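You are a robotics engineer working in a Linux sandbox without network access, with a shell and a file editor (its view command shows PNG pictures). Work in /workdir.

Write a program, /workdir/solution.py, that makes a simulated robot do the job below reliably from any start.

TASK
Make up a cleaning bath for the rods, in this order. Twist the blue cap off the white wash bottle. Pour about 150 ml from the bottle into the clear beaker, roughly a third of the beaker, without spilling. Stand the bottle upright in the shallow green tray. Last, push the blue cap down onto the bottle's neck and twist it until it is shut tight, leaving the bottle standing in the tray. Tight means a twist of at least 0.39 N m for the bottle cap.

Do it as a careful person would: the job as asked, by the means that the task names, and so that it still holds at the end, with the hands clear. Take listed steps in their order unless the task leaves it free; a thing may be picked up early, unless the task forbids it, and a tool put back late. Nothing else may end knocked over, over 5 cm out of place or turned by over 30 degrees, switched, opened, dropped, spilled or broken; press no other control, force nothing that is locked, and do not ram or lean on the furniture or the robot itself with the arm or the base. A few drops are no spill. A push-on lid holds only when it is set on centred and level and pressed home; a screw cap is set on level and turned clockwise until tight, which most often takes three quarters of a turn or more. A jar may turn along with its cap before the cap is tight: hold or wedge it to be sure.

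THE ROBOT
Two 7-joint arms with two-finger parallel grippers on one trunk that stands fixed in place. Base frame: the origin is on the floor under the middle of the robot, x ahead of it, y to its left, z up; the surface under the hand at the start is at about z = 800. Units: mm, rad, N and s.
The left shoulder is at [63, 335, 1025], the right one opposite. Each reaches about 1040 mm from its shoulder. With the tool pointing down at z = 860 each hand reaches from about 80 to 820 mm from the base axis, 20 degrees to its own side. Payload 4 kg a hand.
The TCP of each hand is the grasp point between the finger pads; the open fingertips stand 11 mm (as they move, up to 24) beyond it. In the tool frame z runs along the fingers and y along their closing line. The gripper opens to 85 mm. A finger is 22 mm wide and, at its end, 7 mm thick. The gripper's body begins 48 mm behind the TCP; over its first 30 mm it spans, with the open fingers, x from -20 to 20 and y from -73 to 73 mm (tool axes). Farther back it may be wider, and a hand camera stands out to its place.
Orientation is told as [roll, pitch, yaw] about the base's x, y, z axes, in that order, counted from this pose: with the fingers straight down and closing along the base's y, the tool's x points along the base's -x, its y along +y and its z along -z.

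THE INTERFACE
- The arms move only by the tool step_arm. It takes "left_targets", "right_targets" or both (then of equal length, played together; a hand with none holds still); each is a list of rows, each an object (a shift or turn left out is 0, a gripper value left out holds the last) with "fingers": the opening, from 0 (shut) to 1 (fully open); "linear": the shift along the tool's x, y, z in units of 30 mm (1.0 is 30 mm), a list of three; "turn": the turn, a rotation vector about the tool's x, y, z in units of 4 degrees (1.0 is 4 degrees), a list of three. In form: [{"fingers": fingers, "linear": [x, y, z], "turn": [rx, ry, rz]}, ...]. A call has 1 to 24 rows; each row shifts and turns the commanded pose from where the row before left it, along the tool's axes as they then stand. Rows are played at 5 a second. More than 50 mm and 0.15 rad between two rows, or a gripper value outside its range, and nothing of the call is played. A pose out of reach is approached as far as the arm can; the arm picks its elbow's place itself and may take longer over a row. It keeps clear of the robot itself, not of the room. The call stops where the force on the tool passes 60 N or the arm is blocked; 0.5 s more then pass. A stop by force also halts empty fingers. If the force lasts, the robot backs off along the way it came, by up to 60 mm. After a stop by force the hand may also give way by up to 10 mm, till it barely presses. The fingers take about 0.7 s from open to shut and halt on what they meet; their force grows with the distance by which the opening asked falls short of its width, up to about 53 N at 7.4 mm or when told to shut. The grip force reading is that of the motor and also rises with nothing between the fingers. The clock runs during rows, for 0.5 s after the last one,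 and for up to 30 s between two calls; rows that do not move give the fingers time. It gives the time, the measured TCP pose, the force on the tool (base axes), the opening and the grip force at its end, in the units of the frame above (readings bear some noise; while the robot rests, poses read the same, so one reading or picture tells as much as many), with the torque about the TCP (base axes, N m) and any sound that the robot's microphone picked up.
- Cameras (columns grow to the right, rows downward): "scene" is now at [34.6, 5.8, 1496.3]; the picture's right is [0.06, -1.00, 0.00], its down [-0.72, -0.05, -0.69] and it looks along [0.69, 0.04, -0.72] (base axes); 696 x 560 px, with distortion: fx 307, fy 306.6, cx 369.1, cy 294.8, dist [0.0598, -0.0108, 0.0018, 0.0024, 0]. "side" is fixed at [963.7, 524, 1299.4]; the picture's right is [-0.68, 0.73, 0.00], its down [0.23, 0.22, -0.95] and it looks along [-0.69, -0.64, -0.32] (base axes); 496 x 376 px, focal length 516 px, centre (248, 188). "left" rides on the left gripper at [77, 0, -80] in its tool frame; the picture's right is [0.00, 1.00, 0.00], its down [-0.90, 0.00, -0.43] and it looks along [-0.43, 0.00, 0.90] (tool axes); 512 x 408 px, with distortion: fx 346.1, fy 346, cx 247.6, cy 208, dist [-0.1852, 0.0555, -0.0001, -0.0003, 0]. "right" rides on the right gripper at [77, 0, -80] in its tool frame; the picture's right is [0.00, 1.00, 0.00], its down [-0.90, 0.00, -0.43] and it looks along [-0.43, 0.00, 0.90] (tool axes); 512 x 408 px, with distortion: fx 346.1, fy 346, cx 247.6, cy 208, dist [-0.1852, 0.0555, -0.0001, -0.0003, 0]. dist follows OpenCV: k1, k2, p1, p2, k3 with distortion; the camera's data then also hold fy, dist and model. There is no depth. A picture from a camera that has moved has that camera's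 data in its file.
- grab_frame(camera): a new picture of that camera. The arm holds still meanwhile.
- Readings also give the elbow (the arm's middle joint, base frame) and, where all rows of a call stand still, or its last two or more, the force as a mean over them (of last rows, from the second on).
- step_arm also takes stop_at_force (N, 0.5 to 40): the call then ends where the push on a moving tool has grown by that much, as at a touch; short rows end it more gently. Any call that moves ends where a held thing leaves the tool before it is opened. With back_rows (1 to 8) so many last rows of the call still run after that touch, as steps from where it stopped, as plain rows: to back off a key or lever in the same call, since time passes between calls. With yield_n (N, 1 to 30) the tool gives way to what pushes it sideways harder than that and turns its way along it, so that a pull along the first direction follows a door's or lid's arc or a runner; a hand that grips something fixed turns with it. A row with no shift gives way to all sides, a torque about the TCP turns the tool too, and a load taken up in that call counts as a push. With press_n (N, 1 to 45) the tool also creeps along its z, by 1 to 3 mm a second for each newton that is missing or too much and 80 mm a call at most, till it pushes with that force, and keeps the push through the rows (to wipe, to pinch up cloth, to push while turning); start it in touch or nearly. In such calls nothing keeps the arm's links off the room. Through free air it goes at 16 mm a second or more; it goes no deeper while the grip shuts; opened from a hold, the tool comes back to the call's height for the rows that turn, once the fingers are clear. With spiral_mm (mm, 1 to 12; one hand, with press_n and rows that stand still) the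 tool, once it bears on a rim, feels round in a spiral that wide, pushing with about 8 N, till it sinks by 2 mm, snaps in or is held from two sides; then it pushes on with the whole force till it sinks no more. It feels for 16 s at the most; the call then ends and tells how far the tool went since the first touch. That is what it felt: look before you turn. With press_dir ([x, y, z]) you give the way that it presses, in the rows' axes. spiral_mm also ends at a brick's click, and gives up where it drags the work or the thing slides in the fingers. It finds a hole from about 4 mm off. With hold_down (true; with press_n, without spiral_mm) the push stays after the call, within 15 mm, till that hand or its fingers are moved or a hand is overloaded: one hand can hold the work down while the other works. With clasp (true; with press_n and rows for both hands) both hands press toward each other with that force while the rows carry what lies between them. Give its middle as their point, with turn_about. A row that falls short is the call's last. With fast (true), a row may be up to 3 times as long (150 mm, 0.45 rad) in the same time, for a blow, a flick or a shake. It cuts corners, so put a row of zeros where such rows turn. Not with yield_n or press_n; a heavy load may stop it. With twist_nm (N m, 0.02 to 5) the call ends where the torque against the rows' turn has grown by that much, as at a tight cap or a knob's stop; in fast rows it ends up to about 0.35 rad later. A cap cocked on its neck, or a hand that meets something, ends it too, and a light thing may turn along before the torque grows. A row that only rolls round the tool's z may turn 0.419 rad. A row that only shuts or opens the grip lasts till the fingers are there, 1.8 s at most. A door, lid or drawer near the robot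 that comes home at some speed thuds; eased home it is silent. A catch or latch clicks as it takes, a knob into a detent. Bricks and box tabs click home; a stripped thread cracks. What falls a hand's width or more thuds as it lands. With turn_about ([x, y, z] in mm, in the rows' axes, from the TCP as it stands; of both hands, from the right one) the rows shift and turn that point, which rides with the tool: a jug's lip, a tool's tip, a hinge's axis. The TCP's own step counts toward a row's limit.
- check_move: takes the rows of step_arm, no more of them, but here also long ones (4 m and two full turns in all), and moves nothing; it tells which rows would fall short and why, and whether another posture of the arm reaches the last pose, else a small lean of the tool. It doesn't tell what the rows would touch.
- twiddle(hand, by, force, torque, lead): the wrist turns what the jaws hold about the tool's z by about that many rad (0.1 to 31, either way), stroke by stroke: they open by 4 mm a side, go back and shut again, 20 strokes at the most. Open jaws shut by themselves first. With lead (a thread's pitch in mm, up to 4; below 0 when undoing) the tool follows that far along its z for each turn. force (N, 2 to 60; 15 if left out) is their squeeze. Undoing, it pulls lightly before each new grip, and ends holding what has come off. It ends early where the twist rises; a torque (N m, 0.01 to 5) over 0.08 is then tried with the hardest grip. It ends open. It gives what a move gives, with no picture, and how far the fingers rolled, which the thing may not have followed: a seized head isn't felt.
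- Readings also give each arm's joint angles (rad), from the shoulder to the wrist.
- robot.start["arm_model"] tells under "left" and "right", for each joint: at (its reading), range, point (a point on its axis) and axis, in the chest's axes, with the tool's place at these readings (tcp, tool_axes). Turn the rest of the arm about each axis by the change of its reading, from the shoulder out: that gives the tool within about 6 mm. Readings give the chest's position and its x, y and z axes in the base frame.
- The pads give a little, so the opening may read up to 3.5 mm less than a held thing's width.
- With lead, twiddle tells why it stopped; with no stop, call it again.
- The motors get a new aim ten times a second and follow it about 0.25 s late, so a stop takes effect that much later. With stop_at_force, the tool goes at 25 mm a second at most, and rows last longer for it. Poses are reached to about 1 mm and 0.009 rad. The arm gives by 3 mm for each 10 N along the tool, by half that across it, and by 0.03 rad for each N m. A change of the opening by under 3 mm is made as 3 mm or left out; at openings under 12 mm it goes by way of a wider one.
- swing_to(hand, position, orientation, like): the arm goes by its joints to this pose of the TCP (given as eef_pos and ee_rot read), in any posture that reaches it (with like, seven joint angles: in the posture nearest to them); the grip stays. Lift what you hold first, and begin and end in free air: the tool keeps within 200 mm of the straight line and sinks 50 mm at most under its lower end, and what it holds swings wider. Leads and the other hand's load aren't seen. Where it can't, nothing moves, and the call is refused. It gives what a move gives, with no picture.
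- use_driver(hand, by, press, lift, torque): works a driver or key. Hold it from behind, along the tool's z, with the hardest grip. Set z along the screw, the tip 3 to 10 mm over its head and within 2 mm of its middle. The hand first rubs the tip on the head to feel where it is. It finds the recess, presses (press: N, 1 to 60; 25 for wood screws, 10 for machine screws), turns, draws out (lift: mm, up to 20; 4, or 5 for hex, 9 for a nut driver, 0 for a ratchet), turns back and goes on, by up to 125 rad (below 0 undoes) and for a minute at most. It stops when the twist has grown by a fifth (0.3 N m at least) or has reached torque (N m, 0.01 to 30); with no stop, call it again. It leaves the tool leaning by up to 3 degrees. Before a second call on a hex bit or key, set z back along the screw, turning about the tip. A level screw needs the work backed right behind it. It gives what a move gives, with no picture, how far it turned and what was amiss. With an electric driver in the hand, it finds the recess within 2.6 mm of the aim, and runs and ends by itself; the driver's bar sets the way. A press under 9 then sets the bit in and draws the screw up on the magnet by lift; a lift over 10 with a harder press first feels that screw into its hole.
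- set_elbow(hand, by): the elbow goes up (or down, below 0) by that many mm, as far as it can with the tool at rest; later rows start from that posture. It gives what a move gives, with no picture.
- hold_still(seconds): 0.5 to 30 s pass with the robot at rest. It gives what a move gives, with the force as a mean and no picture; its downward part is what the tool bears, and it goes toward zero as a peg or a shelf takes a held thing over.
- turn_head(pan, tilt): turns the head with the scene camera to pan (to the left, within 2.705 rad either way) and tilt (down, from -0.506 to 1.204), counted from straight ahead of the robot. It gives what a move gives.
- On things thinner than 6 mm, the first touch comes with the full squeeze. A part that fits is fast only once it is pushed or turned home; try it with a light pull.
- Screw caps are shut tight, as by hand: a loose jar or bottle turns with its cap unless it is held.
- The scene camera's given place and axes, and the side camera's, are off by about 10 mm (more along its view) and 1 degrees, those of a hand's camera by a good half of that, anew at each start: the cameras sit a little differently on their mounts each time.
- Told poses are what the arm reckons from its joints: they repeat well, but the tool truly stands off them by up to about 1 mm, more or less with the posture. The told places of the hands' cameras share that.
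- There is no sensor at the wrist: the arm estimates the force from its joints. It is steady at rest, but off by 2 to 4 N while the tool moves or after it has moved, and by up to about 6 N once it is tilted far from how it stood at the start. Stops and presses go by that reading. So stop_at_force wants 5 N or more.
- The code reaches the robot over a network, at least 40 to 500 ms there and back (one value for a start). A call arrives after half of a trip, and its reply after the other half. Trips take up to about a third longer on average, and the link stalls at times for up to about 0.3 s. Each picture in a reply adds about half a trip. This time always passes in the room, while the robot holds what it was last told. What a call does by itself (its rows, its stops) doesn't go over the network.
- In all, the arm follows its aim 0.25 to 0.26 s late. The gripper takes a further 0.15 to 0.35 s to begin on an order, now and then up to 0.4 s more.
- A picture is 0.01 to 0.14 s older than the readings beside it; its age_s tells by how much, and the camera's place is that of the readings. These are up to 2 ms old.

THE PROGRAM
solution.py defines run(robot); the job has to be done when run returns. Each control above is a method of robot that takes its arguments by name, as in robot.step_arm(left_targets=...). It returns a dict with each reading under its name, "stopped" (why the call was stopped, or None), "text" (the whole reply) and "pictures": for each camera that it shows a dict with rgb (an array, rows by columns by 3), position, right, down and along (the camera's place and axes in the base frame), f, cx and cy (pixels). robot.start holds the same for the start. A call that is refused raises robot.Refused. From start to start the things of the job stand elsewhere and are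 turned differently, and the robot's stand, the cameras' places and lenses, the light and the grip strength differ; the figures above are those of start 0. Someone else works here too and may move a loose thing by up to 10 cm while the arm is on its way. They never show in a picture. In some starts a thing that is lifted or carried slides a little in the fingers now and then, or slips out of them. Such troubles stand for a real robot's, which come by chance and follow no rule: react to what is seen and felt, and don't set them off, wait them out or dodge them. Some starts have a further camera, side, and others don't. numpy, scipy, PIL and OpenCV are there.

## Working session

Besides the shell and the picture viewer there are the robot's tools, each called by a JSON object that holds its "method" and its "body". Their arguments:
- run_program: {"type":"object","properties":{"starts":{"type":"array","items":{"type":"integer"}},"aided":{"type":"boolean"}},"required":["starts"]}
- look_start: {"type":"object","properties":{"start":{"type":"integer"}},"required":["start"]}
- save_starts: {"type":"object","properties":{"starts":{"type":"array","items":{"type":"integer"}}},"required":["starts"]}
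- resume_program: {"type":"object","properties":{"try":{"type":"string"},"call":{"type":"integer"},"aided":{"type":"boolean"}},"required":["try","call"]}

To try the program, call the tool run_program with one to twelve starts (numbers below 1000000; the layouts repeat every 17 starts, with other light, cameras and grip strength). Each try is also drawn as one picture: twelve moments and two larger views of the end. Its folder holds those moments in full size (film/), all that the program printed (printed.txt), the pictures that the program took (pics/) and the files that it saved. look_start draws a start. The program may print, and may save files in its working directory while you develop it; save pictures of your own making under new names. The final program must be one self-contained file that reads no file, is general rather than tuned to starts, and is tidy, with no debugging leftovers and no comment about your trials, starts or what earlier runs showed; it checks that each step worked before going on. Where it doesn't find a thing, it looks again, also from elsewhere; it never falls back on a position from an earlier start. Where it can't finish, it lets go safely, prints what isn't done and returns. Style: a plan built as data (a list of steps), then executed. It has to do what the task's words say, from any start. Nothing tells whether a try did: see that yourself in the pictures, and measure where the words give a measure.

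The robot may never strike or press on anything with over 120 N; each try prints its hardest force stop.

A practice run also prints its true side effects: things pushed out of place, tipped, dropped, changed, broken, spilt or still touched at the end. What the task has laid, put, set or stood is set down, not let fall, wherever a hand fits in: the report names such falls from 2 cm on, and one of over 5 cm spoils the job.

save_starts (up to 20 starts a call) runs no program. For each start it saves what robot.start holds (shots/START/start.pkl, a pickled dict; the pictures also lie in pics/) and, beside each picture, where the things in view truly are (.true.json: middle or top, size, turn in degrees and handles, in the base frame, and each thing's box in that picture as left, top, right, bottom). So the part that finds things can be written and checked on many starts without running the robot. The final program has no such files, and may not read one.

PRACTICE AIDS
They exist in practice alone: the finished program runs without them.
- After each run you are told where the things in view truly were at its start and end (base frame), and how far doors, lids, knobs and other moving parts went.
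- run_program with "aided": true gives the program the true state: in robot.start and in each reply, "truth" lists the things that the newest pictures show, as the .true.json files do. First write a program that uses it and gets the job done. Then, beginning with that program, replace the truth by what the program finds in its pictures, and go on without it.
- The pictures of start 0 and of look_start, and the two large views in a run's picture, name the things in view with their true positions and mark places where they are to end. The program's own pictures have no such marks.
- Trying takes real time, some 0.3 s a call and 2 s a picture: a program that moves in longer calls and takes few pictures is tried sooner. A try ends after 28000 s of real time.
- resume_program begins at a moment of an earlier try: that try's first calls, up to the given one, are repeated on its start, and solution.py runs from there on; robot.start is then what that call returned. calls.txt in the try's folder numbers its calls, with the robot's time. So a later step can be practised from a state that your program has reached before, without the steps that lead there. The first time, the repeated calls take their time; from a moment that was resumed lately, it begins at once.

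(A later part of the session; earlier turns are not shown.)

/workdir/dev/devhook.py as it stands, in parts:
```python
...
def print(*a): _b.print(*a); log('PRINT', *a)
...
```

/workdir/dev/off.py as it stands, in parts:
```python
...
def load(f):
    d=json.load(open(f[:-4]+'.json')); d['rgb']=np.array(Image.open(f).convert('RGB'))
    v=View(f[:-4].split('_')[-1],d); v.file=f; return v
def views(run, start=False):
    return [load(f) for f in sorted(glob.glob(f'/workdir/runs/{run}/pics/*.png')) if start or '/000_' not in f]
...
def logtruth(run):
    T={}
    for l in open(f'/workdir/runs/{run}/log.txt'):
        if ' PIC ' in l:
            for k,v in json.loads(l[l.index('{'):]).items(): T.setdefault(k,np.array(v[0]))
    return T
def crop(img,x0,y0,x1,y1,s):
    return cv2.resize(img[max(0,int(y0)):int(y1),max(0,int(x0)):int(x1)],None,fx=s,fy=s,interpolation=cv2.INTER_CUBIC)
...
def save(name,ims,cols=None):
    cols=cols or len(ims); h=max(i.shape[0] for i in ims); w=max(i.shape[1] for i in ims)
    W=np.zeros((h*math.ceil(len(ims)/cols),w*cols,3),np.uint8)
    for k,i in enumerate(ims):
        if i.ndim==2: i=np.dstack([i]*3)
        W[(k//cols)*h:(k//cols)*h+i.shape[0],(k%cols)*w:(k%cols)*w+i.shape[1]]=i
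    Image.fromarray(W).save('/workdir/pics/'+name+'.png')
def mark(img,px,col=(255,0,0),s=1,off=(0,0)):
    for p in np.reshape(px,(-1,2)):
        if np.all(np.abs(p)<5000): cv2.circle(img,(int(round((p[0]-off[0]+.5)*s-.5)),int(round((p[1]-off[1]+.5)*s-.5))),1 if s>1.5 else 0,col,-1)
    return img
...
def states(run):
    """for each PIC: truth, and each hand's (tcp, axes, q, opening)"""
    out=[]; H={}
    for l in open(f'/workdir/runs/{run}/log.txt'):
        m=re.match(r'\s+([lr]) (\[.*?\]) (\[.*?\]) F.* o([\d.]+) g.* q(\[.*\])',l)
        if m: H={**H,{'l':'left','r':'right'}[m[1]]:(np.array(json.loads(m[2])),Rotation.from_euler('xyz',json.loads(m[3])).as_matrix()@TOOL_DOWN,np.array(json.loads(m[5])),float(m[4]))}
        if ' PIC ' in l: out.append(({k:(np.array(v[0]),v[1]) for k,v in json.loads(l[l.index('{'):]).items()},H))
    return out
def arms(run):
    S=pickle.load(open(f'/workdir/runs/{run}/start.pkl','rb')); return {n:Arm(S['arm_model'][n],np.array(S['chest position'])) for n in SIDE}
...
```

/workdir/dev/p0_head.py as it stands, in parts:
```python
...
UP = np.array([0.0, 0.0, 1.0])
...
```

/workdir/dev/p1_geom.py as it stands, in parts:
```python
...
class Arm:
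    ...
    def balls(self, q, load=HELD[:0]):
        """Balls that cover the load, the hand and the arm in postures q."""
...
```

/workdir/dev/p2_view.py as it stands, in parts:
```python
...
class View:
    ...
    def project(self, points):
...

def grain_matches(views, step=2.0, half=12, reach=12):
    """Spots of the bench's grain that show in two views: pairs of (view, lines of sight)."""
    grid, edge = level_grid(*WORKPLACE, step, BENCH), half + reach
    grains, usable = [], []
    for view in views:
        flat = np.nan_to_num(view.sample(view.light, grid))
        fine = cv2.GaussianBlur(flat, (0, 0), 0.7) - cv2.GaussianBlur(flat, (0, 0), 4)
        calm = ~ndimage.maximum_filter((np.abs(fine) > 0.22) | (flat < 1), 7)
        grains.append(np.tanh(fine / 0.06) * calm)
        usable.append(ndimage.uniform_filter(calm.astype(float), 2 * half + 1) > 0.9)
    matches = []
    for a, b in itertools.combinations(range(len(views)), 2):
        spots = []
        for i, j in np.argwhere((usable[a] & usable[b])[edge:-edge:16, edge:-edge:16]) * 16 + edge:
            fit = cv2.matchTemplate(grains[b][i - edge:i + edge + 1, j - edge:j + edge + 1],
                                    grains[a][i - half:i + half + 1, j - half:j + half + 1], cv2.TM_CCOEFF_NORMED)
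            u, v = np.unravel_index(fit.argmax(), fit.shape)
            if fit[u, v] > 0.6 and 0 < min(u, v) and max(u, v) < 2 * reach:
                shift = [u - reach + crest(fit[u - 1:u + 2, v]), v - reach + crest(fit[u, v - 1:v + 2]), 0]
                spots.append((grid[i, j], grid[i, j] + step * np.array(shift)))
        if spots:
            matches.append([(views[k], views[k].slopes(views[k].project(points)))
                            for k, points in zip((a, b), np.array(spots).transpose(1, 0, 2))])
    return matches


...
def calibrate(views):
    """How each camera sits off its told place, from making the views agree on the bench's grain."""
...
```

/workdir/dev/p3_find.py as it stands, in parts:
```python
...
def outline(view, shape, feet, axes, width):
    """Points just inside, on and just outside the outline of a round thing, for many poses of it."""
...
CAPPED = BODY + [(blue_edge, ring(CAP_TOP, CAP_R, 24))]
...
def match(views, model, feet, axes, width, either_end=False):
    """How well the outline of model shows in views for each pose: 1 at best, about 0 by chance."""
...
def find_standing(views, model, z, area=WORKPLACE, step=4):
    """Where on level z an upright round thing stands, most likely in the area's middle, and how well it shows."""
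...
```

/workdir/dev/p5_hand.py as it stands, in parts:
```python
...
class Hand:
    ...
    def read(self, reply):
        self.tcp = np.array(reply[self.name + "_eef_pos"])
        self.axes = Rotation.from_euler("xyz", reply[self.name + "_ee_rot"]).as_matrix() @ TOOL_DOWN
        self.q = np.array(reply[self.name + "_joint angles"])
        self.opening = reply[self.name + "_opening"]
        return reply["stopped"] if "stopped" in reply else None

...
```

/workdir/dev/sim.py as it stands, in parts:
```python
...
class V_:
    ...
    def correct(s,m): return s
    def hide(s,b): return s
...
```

```bash
cd /workdir; W=170 ./lg 026_start50 | tail -32 | head -16; grep -n -B14 -m1 REFUSED runs/026_start50/log.txt | cut -c1-200; echo; grep 'NOTE level\|NOTE beaker' runs/026_start777001/log.txt | awk '{printf "%s/%s/%s ", $3,$4,int($6)}'; echo; grep 'NOTE pour' runs/026_start777001/log.txt | awk '{printf "%s/%s ", $3, int($4)}'; echo; ./lg 026_start5555 | tail -9
```

```text
 pour 85.06 132.32 132.32
 pour 85.59 156.75 156.75
 pour 85.59 158.79 158.79
 plan left [2.29] {'to tray': [532, -162, 930, -15]}
 find tray [ 526.35 -161.25 809. ] 0.65
 find tray [ 525.62 -167.17 809. ] 0.71
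153 step_arm 325.6  STOP stopped in row 10 (left hand): the force on the tool changed by as much as was asked; the 
 see bottle [ 533.27 -162.52 809. ] 0.89
 find tray [ 529.95 -167.25 809. ] 0.69
 find cap [ 543.06 -307.68 800. ] 0.75
 loose cap [ 543.08 -307.51 800. ] None 0.76 False
 by way of rest
171 swing_to REFUSED it found no way there; nothing moved
PRINT Setback in 'push the cap onto the neck': it found no way there; nothing moved
 by way of rest
172 swing_to REFUSED it found no way there; nothing moved
347-   NOTE steer [ 543.06 -307.68  824.5    -4.97    1.57    0.  ] [1.6]
348-165 step_arm 346.8 {'right_targets': 9}    
349-      r [543.0, -307.6, 885.4] [0.007, 0.0, 1.311] F[-0.3, 1.0, 0.5] Tz-0.07 o60.1 g0.1 q[2.62, -0.73, 2.27, 1.64, 0.61, 1.08, -2.36]
350-166 PIC 80 right {"bottle": [[534.0, -162.0, 903.0], 0], "beaker": [[626.0, 108.0, 855.0], 0], "cap": [[543.0, -310.0, 808.0], 0], "tray": [[530.0, -162.0, 808.0], 0]}
351-   NOTE loose cap [ 543.08 -307.51  800.  ] None 0.76 False
352-167 step_arm 349.5 {'right_targets': 3}    
353-      r [542.0, -307.0, 841.8] [0.007, -0.002, 1.311] F[1.2, 0.2, 0.7] Tz-0.09 o60.1 g0.0 q[2.64, -0.79, 2.31, 1.69, 0.68, 0.98, -2.41]
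354-168 step_arm 351.5 {'right_targets': 5, 'stop_at_force': 6}    
355-      r [543.1, -307.3, 824.0] [0.007, -0.002, 1.311] F[0.8, 2.9, 0.8] Tz0.1 o60.1 g0.0 q[2.66, -0.82, 2.34, 1.7, 0.7, 0.94, -2.43]
356-169 step_arm 353.6 {'right_targets': 3}    
357-      r [542.9, -307.3, 824.3] [0.005, -0.002, 1.311] F[1.7, 2.8, -0.7] Tz0.13 o37.2 g64.3 q[2.66, -0.82, 2.34, 1.7, 0.7, 0.94, -2.43]
358-   NOTE by way of rest
359-170 step_arm 357.3 {'right_targets': 11}    
360-      r [455.8, -328.2, 1171.6] [0.003, 0.002, 0.785] F[3.1, -0.1, 0.7] Tz0.03 o37.2 g64.5 q[2.43, -0.27, 2.2, 1.25, 0.22, 1.73, -2.53]
361:171 swing_to REFUSED it found no way there; nothing moved

[627.82/110.79/0 7.0/0.01/0 15.5/0.03/0 12.5/0.05/0 34.0/0.04/0 35.0/0.04/0 34.5/0.07/0 34.5/0.09/0 34.5/0.08/0 34.0/0.13/0 11.5/0.55/0 22.5/0.63/90 34.0/0.7/120 37.5/0.67/138 36.0/0.5/144 37.0/0.57/142 37.0/0.59/143 37.0/0.61/143 38.0/0.57/143 38.0/0.55/145 38.0/0.63/145 38.0/0.5/145 38.5/0.59/145 39.0/0.6/146 37.5/0.67/142 
53.0/0 56.0/0 59.0/0 62.0/0 65.0/0 68.0/0 71.0/0 74.0/0 77.0/0 80.0/30 83.0/75 85.24/122 86.08/136 86.48/130 87.08/134 87.54/134 88.01/134 88.48/138 88.83/138 89.18/138 89.52/138 89.87/140 90.17/142 90.17/136 
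 see cap [ 405.63 -41.24 1001. ] 0.78
171 twiddle 304.9 {'hand': 'right', 'by': 10.0, 'force': 30, 'torque': 0.6, 'lead': 4.0} STOP the twist at the wrist rose to the torque asked for 1.25
 twiddled the twist at the wrist rose to the torque asked for 4.4
 see cap [ 405.76 -41.36 1000. ] 0.82
 find bottle [406.84 -41.58 809. ] 0.9
 find tray [405.35 -42.71 809. ] 0.71
 end [406.84 -41.58 809. ] [405.35 -42.71 809. ]
PRINT Done, with about 155 ml in the beaker.
cpu 50.523535519999996
```

```bash
cd /workdir; grep -E 'PIC|NOTE|PRINT|swing' runs/026_start911223/log.txt | sed -E 's/"(beaker|tray|cap)": \[\[[^]]*\], [0-9]+\],? ?//g; s/ +/ /g; s/.like.*//' | cut -c1-150 | sed -n 20,85p
```

```text
 NOTE find tray [ 353.88 -142.92 809. ] 0.69
 NOTE plan left [6.87] {'grip': [526, -94, 895, 240], 'to beaker': [503, -30, 930, 240], 'to tray': [352, -144, 930, 210]}
 NOTE plan right [6.36] {'grip': [528, -90, 895, 75], 'shift': [511, -68, 930, 75], 'to beaker': [517, 2, 930, 75], 'to tray': [353, -141, 930, 120]}
 NOTE plan right [6.36] {'grip': [528, -90, 895, 75], 'shift': [511, -68, 930, 75], 'to beaker': [517, 2, 930, 75], 'to tray': [353, -141, 930, 120]}
19 swing_to 60.9 {'hand': 'right', 'position': [510.31, -155.5, 1110.0], 
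 NOTE steer [ 478.45 90.85 1130.89 4.97 1. 0. ] [0.34]
21 PIC 10 left {"bottle": [[527.0, -92.0, 894.0], 0], }
22 PIC 11 scene {"bottle": [[527.0, -92.0, 894.0], 0], }
 NOTE find bottle [ 536.8 -118.8 800. ] 0.61
 NOTE steer [ 585.74 63.82 1130.89 4.45 1. 0. ] [0.71]
24 PIC 12 left {"bottle": [[527.0, -92.0, 894.0], 0], }
25 PIC 13 scene {"bottle": [[527.0, -92.0, 894.0], 0], }
 NOTE find bottle [527.61 -93.63 800. ] 0.68
 NOTE steer [ 301.91 132.08 1203.37 5.5 0.92 0. ] [1.56]
27 PIC 14 left {"bottle": [[527.0, -92.0, 894.0], 0], }
28 PIC 15 scene {"bottle": [[527.0, -92.0, 894.0], 0], }
 NOTE find bottle [527.77 -92.68 800. ] 0.74
 NOTE steer [ 445.15 215.64 1203.37 4.97 0.92 0. ] [0.15]
31 PIC 16 left {"bottle": [[527.0, -92.0, 894.0], 0], }
32 PIC 17 scene {"bottle": [[527.0, -92.0, 894.0], 0], }
 NOTE find bottle [ 532.72 -114.11 800. ] 0.76
 NOTE steer [ 581.65 68.51 1130.89 4.45 1. 0. ] [1.16]
34 PIC 18 left {"bottle": [[527.0, -92.0, 894.0], 0], }
35 PIC 19 scene {"bottle": [[527.0, -92.0, 894.0], 0], }
 NOTE find bottle [ 527.54 -111.39 800. ] 0.56
PRINT Setback in 'twist the cap off the bottle': the bottle has been moved
 NOTE steer [ 527.54 77.67 1130.89 4.71 1. 0. ] [0.66]
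 NOTE steer [ 527.54 77.67 1130.89 4.71 1. 0. ] [0.]
40 PIC 20 left {"bottle": [[527.0, -92.0, 894.0], 0], }
41 PIC 21 scene {"bottle": [[527.0, -92.0, 894.0], 0], }
 NOTE find bottle [ 530.42 -117.42 800. ] 0.61
 NOTE plan right [6.19] {'grip': [531, -115, 895, 75], 'shift': [509, -68, 930, 105], 'to beaker': [320, -51, 930, 135], 'to tray': [353, -141, 930, 1
42 swing_to 106.3 {'hand': 'right', 'position': [513.34, -181.15, 1110.0], 
 NOTE steer [ 530.42 71.64 1130.89 4.71 1. 0. ] [0.]
44 PIC 22 left {"bottle": [[527.0, -92.0, 894.0], 0], }
45 PIC 23 scene {"bottle": [[527.0, -92.0, 894.0], 0], }
 NOTE find bottle [ 530.27 -118.37 800. ] 0.61
 NOTE steer [ 530.27 70.69 1130.89 4.71 1. 0. ] [0.]
48 PIC 24 left {"bottle": [[527.0, -92.0, 894.0], 0], }
49 PIC 25 scene {"bottle": [[527.0, -92.0, 894.0], 0], }
 NOTE find bottle [ 528.98 -117.6 800. ] 0.69
50 PIC 26 right {"bottle": [[527.0, -92.0, 894.0], 0], }
 NOTE see bottle [ 527.28 -116.96 800. ] 0.5
52 PIC 27 right {"bottle": [[527.0, -92.0, 894.0], 0], }
 NOTE see bottle [ 520.86 -113.43 800. ] 0.13
PRINT Setback in 'twist the cap off the bottle': the bottle does not show where it should
 NOTE steer [ 527.28 72.1 1130.89 4.71 1. 0. ] [0.]
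 NOTE steer [ 527.28 72.1 1130.89 4.71 1. 0. ] [0.]
57 PIC 28 left {"bottle": [[527.0, -92.0, 894.0], 0], }
58 PIC 29 scene {"bottle": [[527.0, -92.0, 894.0], 0], }
 NOTE find bottle [ 529.22 -115.41 800. ] 0.6
 NOTE plan right [5.87] {'grip': [530, -113, 895, 75], 'shift': [511, -68, 930, 75], 'to beaker': [517, 2, 930, 75], 'to tray': [353, -141, 930, 120]}
59 swing_to 137.5 {'hand': 'right', 'position': [512.15, -179.14, 1110.0], 
 NOTE steer [ 529.22 73.65 1130.89 4.71 1. 0. ] [0.]
61 PIC 30 left {"bottle": [[527.0, -92.0, 894.0], 0], }
62 PIC 31 scene {"bottle": [[527.0, -92.0, 894.0], 0], }
 NOTE find bottle [ 529.92 -118.28 800. ] 0.61
 NOTE steer [ 529.92 70.78 1130.89 4.71 1. 0. ] [0.]
65 PIC 32 left {"bottle": [[527.0, -92.0, 894.0], 0], }
66 PIC 33 scene {"bottle": [[527.0, -92.0, 894.0], 0], }
 NOTE find bottle [ 526.7 -113.48 800. ] 0.68
67 PIC 34 right {"bottle": [[527.0, -92.0, 894.0], 0], }
 NOTE see bottle [ 527.42 -112.14 800. ] 0.51
69 PIC 35 right {"bottle": [[527.0, -92.0, 894.0], 0], }
 NOTE see bottle [528.02 -94.29 800. ] 0.0
PRINT Setback in 'twist the cap off the bottle': the bottle does not show where it should
```

```bash
cd /workdir/dev; cat > t1.py <<'EOF'
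def note(*a): pass
exec(open('off.py').read())
run='026_start911223'; M=pickle.load(open(f'/workdir/runs/{run}/room.pkl','rb'))['mounts']; print(M)
V=[v.correct(M[v.camera]) for v in views(run)]; A=arms(run); St=states(run); ims=[]
for n in (10,11,20,21,26,27):
    v=V[n-1]; H=St[n-1][1]; v.hide(np.concatenate([A[m].balls(H[m][2][None])[0] for m in H]))
    im=v.rgb.copy(); im[v.hidden>0]//=2
    for foot,col in (((527,-92,800),(0,255,0)),((530,-117,800),(255,0,0))):
        f=np.array(foot,float)
        for _,sh in CAPPED: mark(im,v.project(outline(v,sh,f[None],UP,0)[1]),col,1)
        print(n,v.camera,foot,[match([v],[m],f[None],UP,2.5).round(2) for m in CAPPED],match([v],CAPPED,f[None],UP,2.5))
    if v.camera=='scene': c=v.project(np.array([527,-92,900.])); im=crop(im,c[0]-64,c[1]-51,c[0]+64,c[1]+51,5)
    else: im=cv2.resize(im,None,fx=1.25,fy=1.25)
    ims.append(im)
save('m',ims,3)
EOF
python3 t1.py
```

```text
{'left': array([-0.79,  1.92,  1.6 , -0.  ,  0.  , -0.  ,  0.32, -0.44,  0.51]), 'right': array([ 0.56,  4.22, -3.65,  0.  ,  0.  ,  0.01, -0.4 ,  0.36, -0.54]), 'scene': array([ -1.12, -18.32,  -4.3 ,   0.02,   0.  ,  -0.  ,   0.  ,   0.  ,   0.  ])}
10 left (527, -92, 800) [array([0.98]), array([0.95])] [0.97]
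10 left (530, -117, 800) [array([0.37]), array([0.02])] [0.23]
11 scene (527, -92, 800) [array([0.1]), array([0.08])] [0.09]
11 scene (530, -117, 800) [array([0.9]), array([0.94])] [0.92]
20 left (527, -92, 800) [array([0.98]), array([0.96])] [0.98]
20 left (530, -117, 800) [array([0.47]), array([0.02])] [0.29]
21 scene (527, -92, 800) [array([0.08]), array([0.08])] [0.08]
21 scene (530, -117, 800) [array([0.9]), array([0.94])] [0.92]
26 right (527, -92, 800) [array([0.16]), array([0.78])] [0.4]
26 right (530, -117, 800) [array([-0.05]), array([0.04])] [-0.01]
27 right (527, -92, 800) [array([0.36]), array([0.33])] [0.42]
27 right (530, -117, 800) [array([-0.35]), array([0.])] [-0.3]
```

View /workdir/pics/m.png

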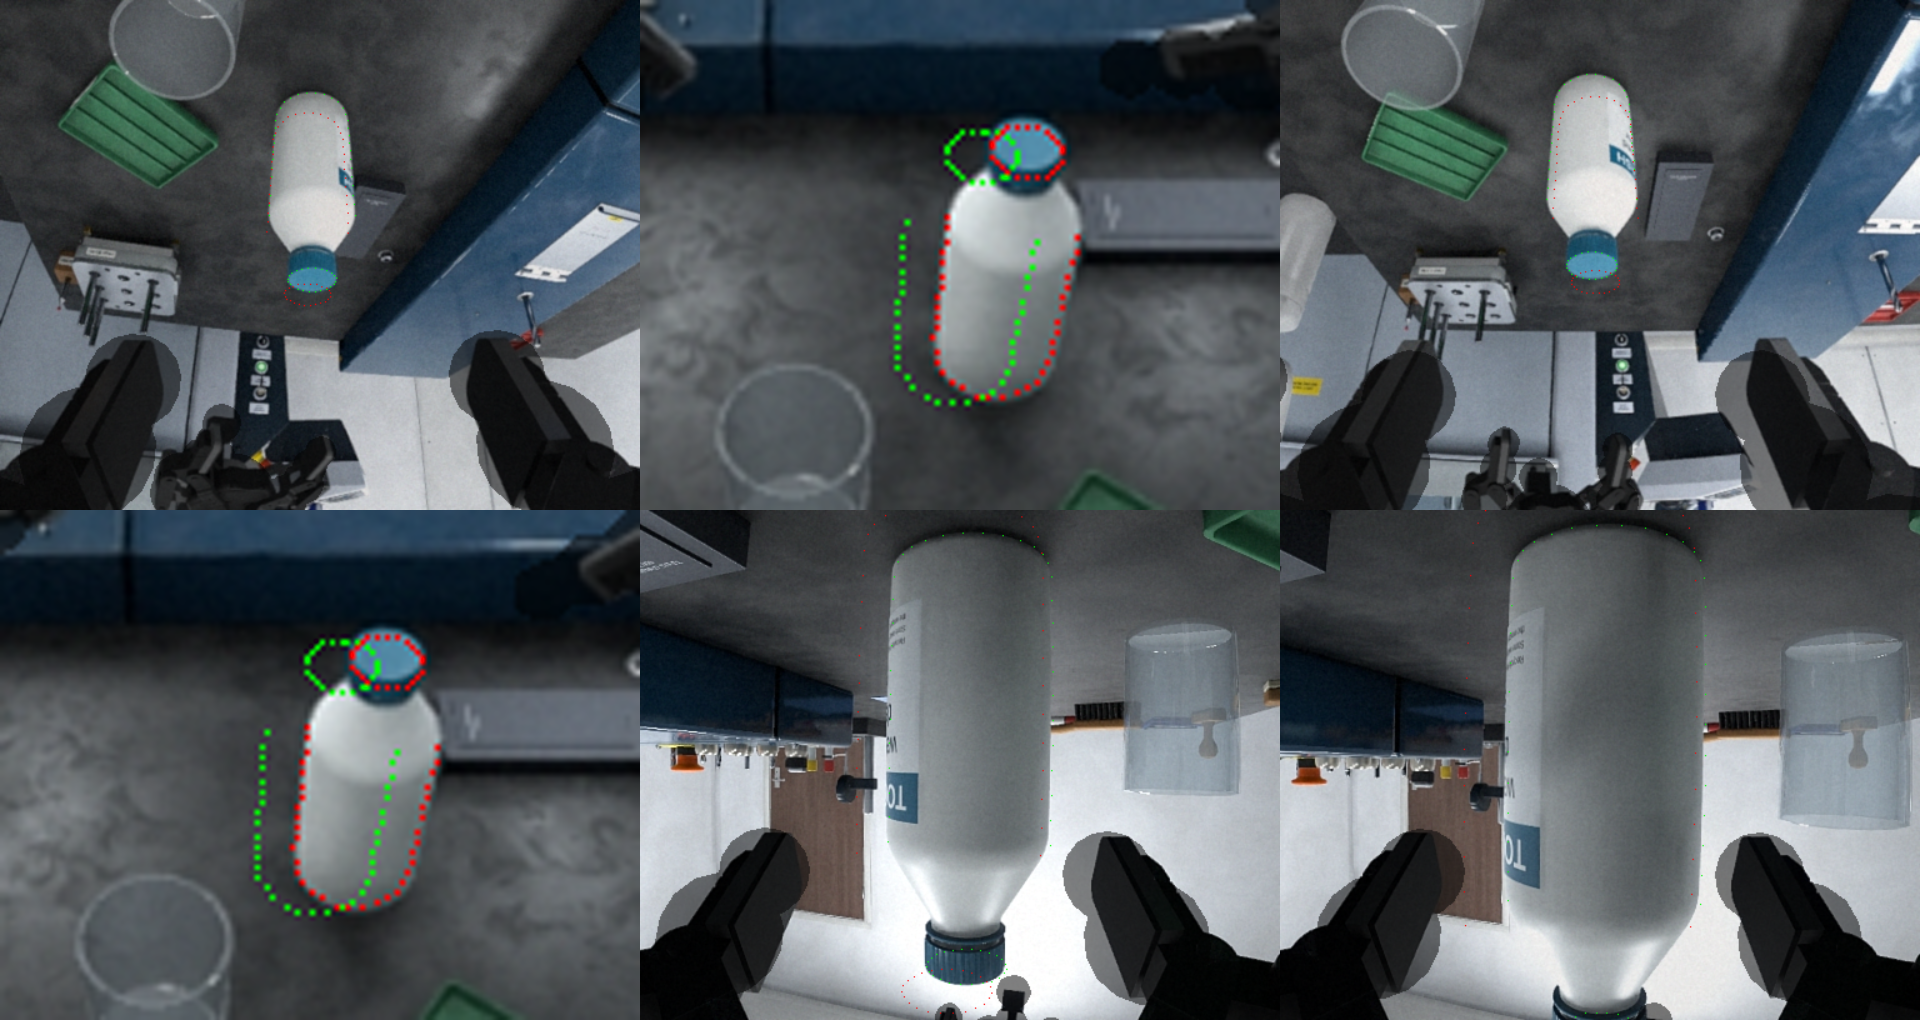

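```bash
cd /workdir/dev; cat > t_cal.py <<'EOF'
import os; os.environ['OMP_NUM_THREADS']=os.environ['OPENBLAS_NUM_THREADS']='1'
def note(*a): pass
exec(open('off.py').read())
def one(run):
    files=[f for f in sorted(glob.glob(f'/workdir/runs/{run}/pics/*.png')) if '/000_' not in f][:9]
    V=[load(f) for f in files]; A=arms(run); St=states(run); T=logtruth(run)
    for v,(_,H) in zip(V,St): v.hide(np.concatenate([A[m].balls(H[m][2][None])[0] for m in H]))
    b=T['bottle']-94*UP
    raw,_=find_standing(V[8:],CAPPED,800,(b,(70,70)),7)
    t=time.time(); M=calibrate(V); t=time.time()-t
    V=[v.correct(M[v.camera]) for v in V]
    ms=grain_matches(V); n=sum(len(a[1]) for a,c in ms if c[0].camera=='scene'); n2=sum(len(a[1]) for a,c in ms)-n
    e=[]
    for cam in('scene','left','right'):
        p,q=find_standing([v for v in V if v.camera==cam],CAPPED,800,(b,(70,70)),7); e.append((p-b)[:2].round(1))
    print(run,'raw',(raw-b)[:2].round(),'n',n,n2,*e,f'{t:.1f}s',flush=True)
runs=sorted({int(r.split('start')[1]):r for r in sorted(os.path.basename(os.path.dirname(f)) for f in glob.glob('/workdir/runs/02*/room.pkl'))}.values())
import multiprocessing as mp
with mp.Pool(2) as p: p.map(one,runs,1)
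EOF
python3 t_cal.py
```

```text
020_start39 raw [-15.   9.] n 571 1046 [ 1.6 -0.2] [ 0.7 -0.3] [-0.1 -0.2] 1.3s
020_start35 raw [13. 11.] n 547 1070 [-0.4  1.7] [-0.3  1.4] [-0.2 -2.3] 2.5s
021_start17 raw [ 5. -6.] n 473 1073 [0.  0.9] [1.3 1.4] [-0.   1.2] 1.1s
021_start38 raw [-12. -17.] n 566 1175 [-0.8 -0.2] [1.  0.1] [ 0.6 -1.1] 1.3s
021_start37 raw [-8. 25.] n 466 902 [-0.7  1.5] [ 1.  -1.2] [-0.8 -1.2] 2.1s
023_start0 raw [-3. -8.] n 463 1022 [-2.1 -0.3] [-0.2  0.5] [-1.6 -0.7] 1.9s
023_start41 raw [ 21. -11.] n 520 1205 [ 0.1 -2.5] [-2.   1.3] [-0.3 -3.3] 1.4s
023_start42 raw [ 7. -4.] n 516 845 [ 1.  -0.1] [1. 0.] [0.3 0.8] 1.7s
024_start43 raw [ 21. -15.] n 534 1067 [1.  0.5] [-0.3  0.9] [-1.7 -0.8] 1.3s
024_start44 raw [-4. -9.] n 477 1135 [ 1.5 -1.1] [ 0.4 -0.4] [ 0.9 -0.2] 1.3s
024_start47 raw [ -9. -19.] n 463 983 [3.9 0.1] [-0.7  0.9] [ 0.8 -1.5] 1.8s
025_start45 raw [-13.  11.] n 495 916 [ 2.4 -0.5] [0.7 0.9] [ 1.8 -2.2] 1.4s
025_start48 raw [-7.  0.] n 563 1138 [0.2 0.8] [0.2 0.2] [-0.5 -0.5] 2.1s
025_start49 raw [2. 8.] n 471 827 [ 0.2 -0.1] [-0.7  0.7] [ 0.  -0.7] 1.2s
025_start53 raw [4. 2.] n 490 1039 [-0.5  0.6] [-1.5  0.9] [-0.1  0. ] 1.7s
025_start57 raw [-6. -1.] n 528 928 [-0.4 -0.4] [ 0. -0.] [-0.5 -0.9] 1.7s
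026_start123457 raw [-13. -13.] n 537 1096 [-0.1  0.2] [-0.2  0.4] [ 1.7 -1.2] 1.3s
026_start262144 raw [-15.  10.] n 583 1191 [-0.1  0.1] [-0.2 -0.1] [-0.1 -0.8] 1.5s
026_start46 raw [ 6. -3.] n 554 1264 [1.9 1.2] [ 0.2 -0. ] [-0.5  1. ] 1.4s
026_start40404 raw [ 2. 14.] n 490 1208 [ 2.5 -0.9] [-1.1 -1.5] [-0.9 -1.1] 2.1s
026_start50 raw [ 7. -7.] n 539 857 [-0.4 -0. ] [ 0.8 -1.6] [-1.   0.7] 1.2s
026_start5555 raw [-11.   6.] n 448 879 [2.8 0.5] [-1.1 -1. ] [ 1.3 -1.2] 2.2s
026_start911223 raw [  6. -30.] n 191 846 [  3.5 -25.4] [-0.4  0.8] [0.5 0.2] 1.2s
026_start777001 raw [ -8. -20.] n 503 877 [-0.2  0.4] [-1.3  0.9] [0.6 0.7] 1.8s
```

```bash
cd /workdir/dev; sed -i 's/def grain_matches(views, step=2.0, half=12, reach=12)/def grain_matches(views, step=2.0, half=12, reach=28)/' p2_view.py; python3 t_cal.py
```

```text
020_start39 raw [-15.   9.] n 593 1080 [ 2.4 -0.3] [ 0.7 -0. ] [-0.1 -0.3] 0.8s
020_start35 raw [13. 11.] n 567 1079 [-1.2  2. ] [-0.5  1.6] [-0.3 -2.4] 1.6s
021_start17 raw [ 5. -6.] n 472 1124 [-0.3  0.8] [1.3 1.4] [-0.1  1.1] 0.8s
021_start37 raw [-8. 25.] n 461 914 [-1.3  0.2] [ 1.1 -1.2] [-0.4 -1.1] 0.7s
021_start38 raw [-12. -17.] n 594 1226 [-0.5  0.1] [0.9 0.2] [ 0.4 -1.1] 1.7s
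023_start0 raw [-3. -8.] n 467 1052 [-2.5 -0.4] [-0.1  0.4] [-1.7 -0.9] 1.3s
023_start41 raw [ 21. -11.] n 608 1207 [1.4 1.1] [-1.9  1.3] [-0.3 -3.5] 0.9s
023_start42 raw [ 7. -4.] n 529 918 [ 0.8 -0.1] [0.9 0.2] [0.2 0.6] 1.3s
024_start43 raw [ 21. -15.] n 572 1101 [ 0.6 -0. ] [-0.4  1. ] [-1.5 -0.8] 0.7s
024_start47 raw [ -9. -19.] n 471 1008 [ 3.8 -0.2] [-0.8  1.1] [ 0.8 -1.5] 0.9s
024_start44 raw [-4. -9.] n 489 1163 [ 1.4 -1.1] [ 0.5 -0.5] [ 1. -0.] 1.5s
025_start48 raw [-7.  0.] n 579 1179 [0.1 1.1] [0.3 0.2] [-0.5 -0.7] 1.0s
025_start45 raw [-13.  11.] n 502 936 [ 2.4 -0.5] [0.7 1. ] [ 1.8 -2.2] 0.8s
025_start53 raw [4. 2.] n 518 1061 [-0.8  0.7] [-1.5  1. ] [-0.2 -0.1] 0.7s
025_start49 raw [2. 8.] n 474 835 [-0.   0.2] [-0.7  0.8] [-0.1 -0.8] 1.3s
025_start57 raw [-6. -1.] n 540 1002 [-0.6 -0.1] [-0.   0.1] [-0.6 -1.2] 0.7s
026_start262144 raw [-15.  10.] n 600 1229 [-0.4  0.1] [-0.2  0. ] [-0.1 -1. ] 0.7s
026_start123457 raw [-13. -13.] n 572 1111 [-1.   0.3] [-0.1  0.5] [ 1.6 -1.4] 1.3s
026_start40404 raw [ 2. 14.] n 503 1215 [ 2.1 -0.6] [-1.  -1.4] [-2.6 -1.5] 0.9s
026_start46 raw [ 6. -3.] n 582 1274 [1.6 1.5] [ 0.2 -0. ] [-0.4  0.9] 0.8s
026_start5555 raw [-11.   6.] n 444 917 [2.6 0.6] [-1.1 -0.9] [ 1.5 -1.4] 0.7s
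026_start50 raw [ 7. -7.] n 559 879 [-1.5  0.4] [ 0.5 -1.1] [-0.9  0.7] 1.6s
026_start777001 raw [ -8. -20.] n 493 892 [-0.8  0.9] [-1.2  1.1] [0.7 0.7] 0.6s
026_start911223 raw [  6. -30.] n 490 898 [ 0.8 -1.2] [-0.4  0.9] [0.7 0.3] 1.5s
```

```bash
cd /workdir; grep -E -B1 '^ +r ' runs/026_start50/log.txt | grep -v '^--' | paste - - | sed -E 's/F\[.*o([0-9.]+) g[0-9.]+//; s/ +/ /g; s/.(position|orientation).: \[[^]]*\],?//g' | cut -c1-230 | awk 'NR>4' | head -50
```

```text
20 step_arm 78.9 {'right_targets': 21} 	 r [633.0, -262.6, 1130.3] [0.005, -0.566, 1.042] q[0.16, 0.47, 0.56, 1.18, -0.81, 1.47, -1.71]
24 step_arm 85.2 {'right_targets': 3} 	 r [678.4, -279.8, 1130.3] [0.0, -0.562, 1.307] q[-0.02, 0.72, 0.48, 0.72, -0.89, 1.76, -1.61]
32 step_arm 99.0 {'right_targets': 5} 	 r [567.8, -375.4, 1203.4] [0.004, -0.66, 1.045] q[-0.13, 0.39, 0.58, 1.12, -0.88, 1.74, -1.55]
47 step_arm 121.7 {'right_targets': 3} 	 r [568.6, -375.9, 1203.4] [0.005, -0.658, 1.047] q[-0.13, 0.39, 0.58, 1.12, -0.88, 1.74, -1.55]
48 step_arm 125.6 {'right_targets': 14} 	 r [538.9, -9.1, 1055.1] [0.004, -0.003, 2.096] q[0.74, 0.68, 0.36, 0.87, -0.23, 1.62, -1.51]
50 step_arm 127.8 {'right_targets': 2} 	 r [538.3, -7.4, 1017.6] [0.002, -0.007, 2.094] q[0.76, 0.69, 0.39, 0.98, -0.25, 1.51, -1.48]
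51 step_arm 129.0 {'right_targets': 1} 	 r [539.9, -8.6, 1016.6] [0.002, -0.005, 2.094] q[0.76, 0.69, 0.39, 0.98, -0.25, 1.51, -1.48]
53 step_arm 131.4 {'right_targets': 2} 	 r [540.4, -8.3, 994.7] [0.003, -0.007, 2.095] q[0.76, 0.7, 0.39, 1.04, -0.26, 1.45, -1.48]
54 step_arm 132.5 {'right_targets': 1} 	 r [540.3, -9.6, 994.9] [0.001, -0.005, 2.094] q[0.76, 0.7, 0.39, 1.04, -0.25, 1.45, -1.48]
55 twiddle 154.0 {'hand': 'right', 'by': -12.0, 'force': 50, 'lead': -4.0} STOP it has come off its thread and is still held -4.73 	 r [539.1, -8.9, 1004.0] [0.007, -0.004, 0.538] q[0.29, 0.77, -0.69, 1.0, 0.45, 1.5, 2.82]
56 step_arm 157.0 {'right_targets': 10} 	 r [539.0, -8.8, 1053.2] [-0.001, 0.0, 0.017] q[0.37, 0.74, -0.58, 0.85, 0.38, 1.64, 2.37]
58 step_arm 162.8 {'right_targets': 13} 	 r [540.9, -310.2, 886.4] [0.0, 0.003, -0.258] q[-0.28, 0.63, -0.51, 1.61, 0.35, 1.0, 2.54]
59 step_arm 164.6 {'right_targets': 4} 	 r [540.0, -310.7, 839.6] [0.0, 0.002, -0.258] q[-0.26, 0.7, -0.48, 1.67, 0.4, 0.88, 2.51]
60 step_arm 167.0 {'right_targets': 7, 'stop_at_force': 6} STOP stopped in row 7 (right hand): the force on the tool changed by as much as was asked; the 	 r [539.6, -310.6, 822.6] [0.0, 0.003, -0.258] q[-0.26, 0.73, -0.47, 1.68, 
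61 step_arm 169.2 {'right_targets': 3} 	 r [540.9, -310.5, 822.6] [0.0, 0.003, -0.258] q[-0.26, 0.73, -0.47, 1.68, 0.41, 0.84, 2.49]
62 step_arm 171.1 {'right_targets': 5} 	 r [539.9, -310.2, 884.4] [0.002, -0.005, -0.258] q[-0.29, 0.63, -0.52, 1.62, 0.36, 0.98, 2.53]
63 step_arm 176.8 {'right_targets': 17} 	 r [464.3, 13.4, 1130.1] [0.0, -0.571, 0.522] q[0.09, 0.22, -0.86, 1.58, 0.47, 0.92, 2.58]
75 step_arm 196.2 {'right_targets': 13} 	 r [456.8, -326.7, 1171.3] [0.003, -0.003, -0.527] q[-0.37, 0.24, -0.52, 1.22, 0.12, 1.71, 2.5]
76 swing_to 205.0 {'hand': 'right',  'like': [0.35, 0.09, 0.36, 1.57, -0.01, 1.35, -0.16], } 	 r [456.1, -327.4, 1109.9] [0.0, 0.138, 2.969] q[0.28, 0.09, 0.29, 1.57, -0.0, 1.35, -0.17]
77 step_arm 210.6 {'right_targets': 23} 	 r [525.0, -67.1, 1067.4] [0.002, -0.759, 1.049] q[0.54, 0.22, 0.4, 1.85, -0.97, 0.81, -1.66]
139 step_arm 303.6 {'right_targets': 8} 	 r [366.2, -255.7, 1139.9] [0.003, -0.571, 0.52] q[0.4, -0.4, 0.26, 2.0, -0.13, 1.0, -2.71]
150 step_arm 320.6 {'right_targets': 5} 	 r [366.7, -437.1, 1211.9] [0.005, -0.658, 1.045] q[1.08, -0.48, 1.37, 1.48, -0.18, 1.61, -1.81]
158 step_arm 334.3 {'right_targets': 3} 	 r [442.8, -476.0, 1212.6] [0.005, -0.654, 1.302] q[1.7, -0.66, 1.72, 1.08, 0.01, 1.82, -1.74]
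161 step_arm 338.4 {'right_targets': 3} 	 r [442.8, -476.0, 1212.6] [0.005, -0.654, 1.302] q[1.7, -0.66, 1.72, 1.08, 0.01, 1.82, -1.74]
162 step_arm 340.5 {'right_targets': 5} 	 r [407.4, -444.2, 1130.7] [0.004, -0.567, 0.78] q[1.01, -0.34, 1.45, 1.73, -0.21, 1.27, -1.85]
165 step_arm 346.8 {'right_targets': 9} 	 r [543.0, -307.6, 885.4] [0.007, 0.0, 1.311] q[2.62, -0.73, 2.27, 1.64, 0.61, 1.08, -2.36]
167 step_arm 349.5 {'right_targets': 3} 	 r [542.0, -307.0, 841.8] [0.007, -0.002, 1.311] q[2.64, -0.79, 2.31, 1.69, 0.68, 0.98, -2.41]
168 step_arm 351.5 {'right_targets': 5, 'stop_at_force': 6} 	 r [543.1, -307.3, 824.0] [0.007, -0.002, 1.311] q[2.66, -0.82, 2.34, 1.7, 0.7, 0.94, -2.43]
169 step_arm 353.6 {'right_targets': 3} 	 r [542.9, -307.3, 824.3] [0.005, -0.002, 1.311] q[2.66, -0.82, 2.34, 1.7, 0.7, 0.94, -2.43]
170 step_arm 357.3 {'right_targets': 11} 	 r [455.8, -328.2, 1171.6] [0.003, 0.002, 0.785] q[2.43, -0.27, 2.2, 1.25, 0.22, 1.73, -2.53]
177 step_arm 366.8 {'right_targets': 8} 	 r [509.6, -339.6, 886.0] [0.0, -0.004, 1.044] q[2.54, -0.63, 2.33, 1.76, 0.54, 0.98, -2.52]
178 step_arm 368.5 {'right_targets': 4} 	 r [509.2, -339.6, 838.1] [0.002, -0.002, 1.044] q[2.58, -0.71, 2.39, 1.82, 0.62, 0.87, -2.59]
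179 step_arm 370.8 {'right_targets': 7, 'stop_at_force': 6} STOP stopped in row 6 (right hand): the force on the tool changed by as much as was asked; the 	 r [509.7, -340.4, 824.2] [0.002, -0.002, 1.044] q[2.59, -0.73, 2.4, 1.83,
180 step_arm 372.7 {'right_targets': 3} 	 r [509.6, -339.5, 824.3] [0.0, -0.002, 1.044] q[2.59, -0.73, 2.4, 1.83, 0.64, 0.84, -2.61]
181 step_arm 374.7 {'right_targets': 5} 	 r [509.3, -339.5, 887.0] [0.0, -0.004, 1.044] q[2.53, -0.64, 2.31, 1.76, 0.55, 0.99, -2.54]
183 step_arm 380.1 {'right_targets': 10} 	 r [511.4, -244.0, 1189.1] [0.002, -0.216, 1.314] q[2.53, -0.45, 2.01, 1.08, 0.24, 1.71, -2.22]
```

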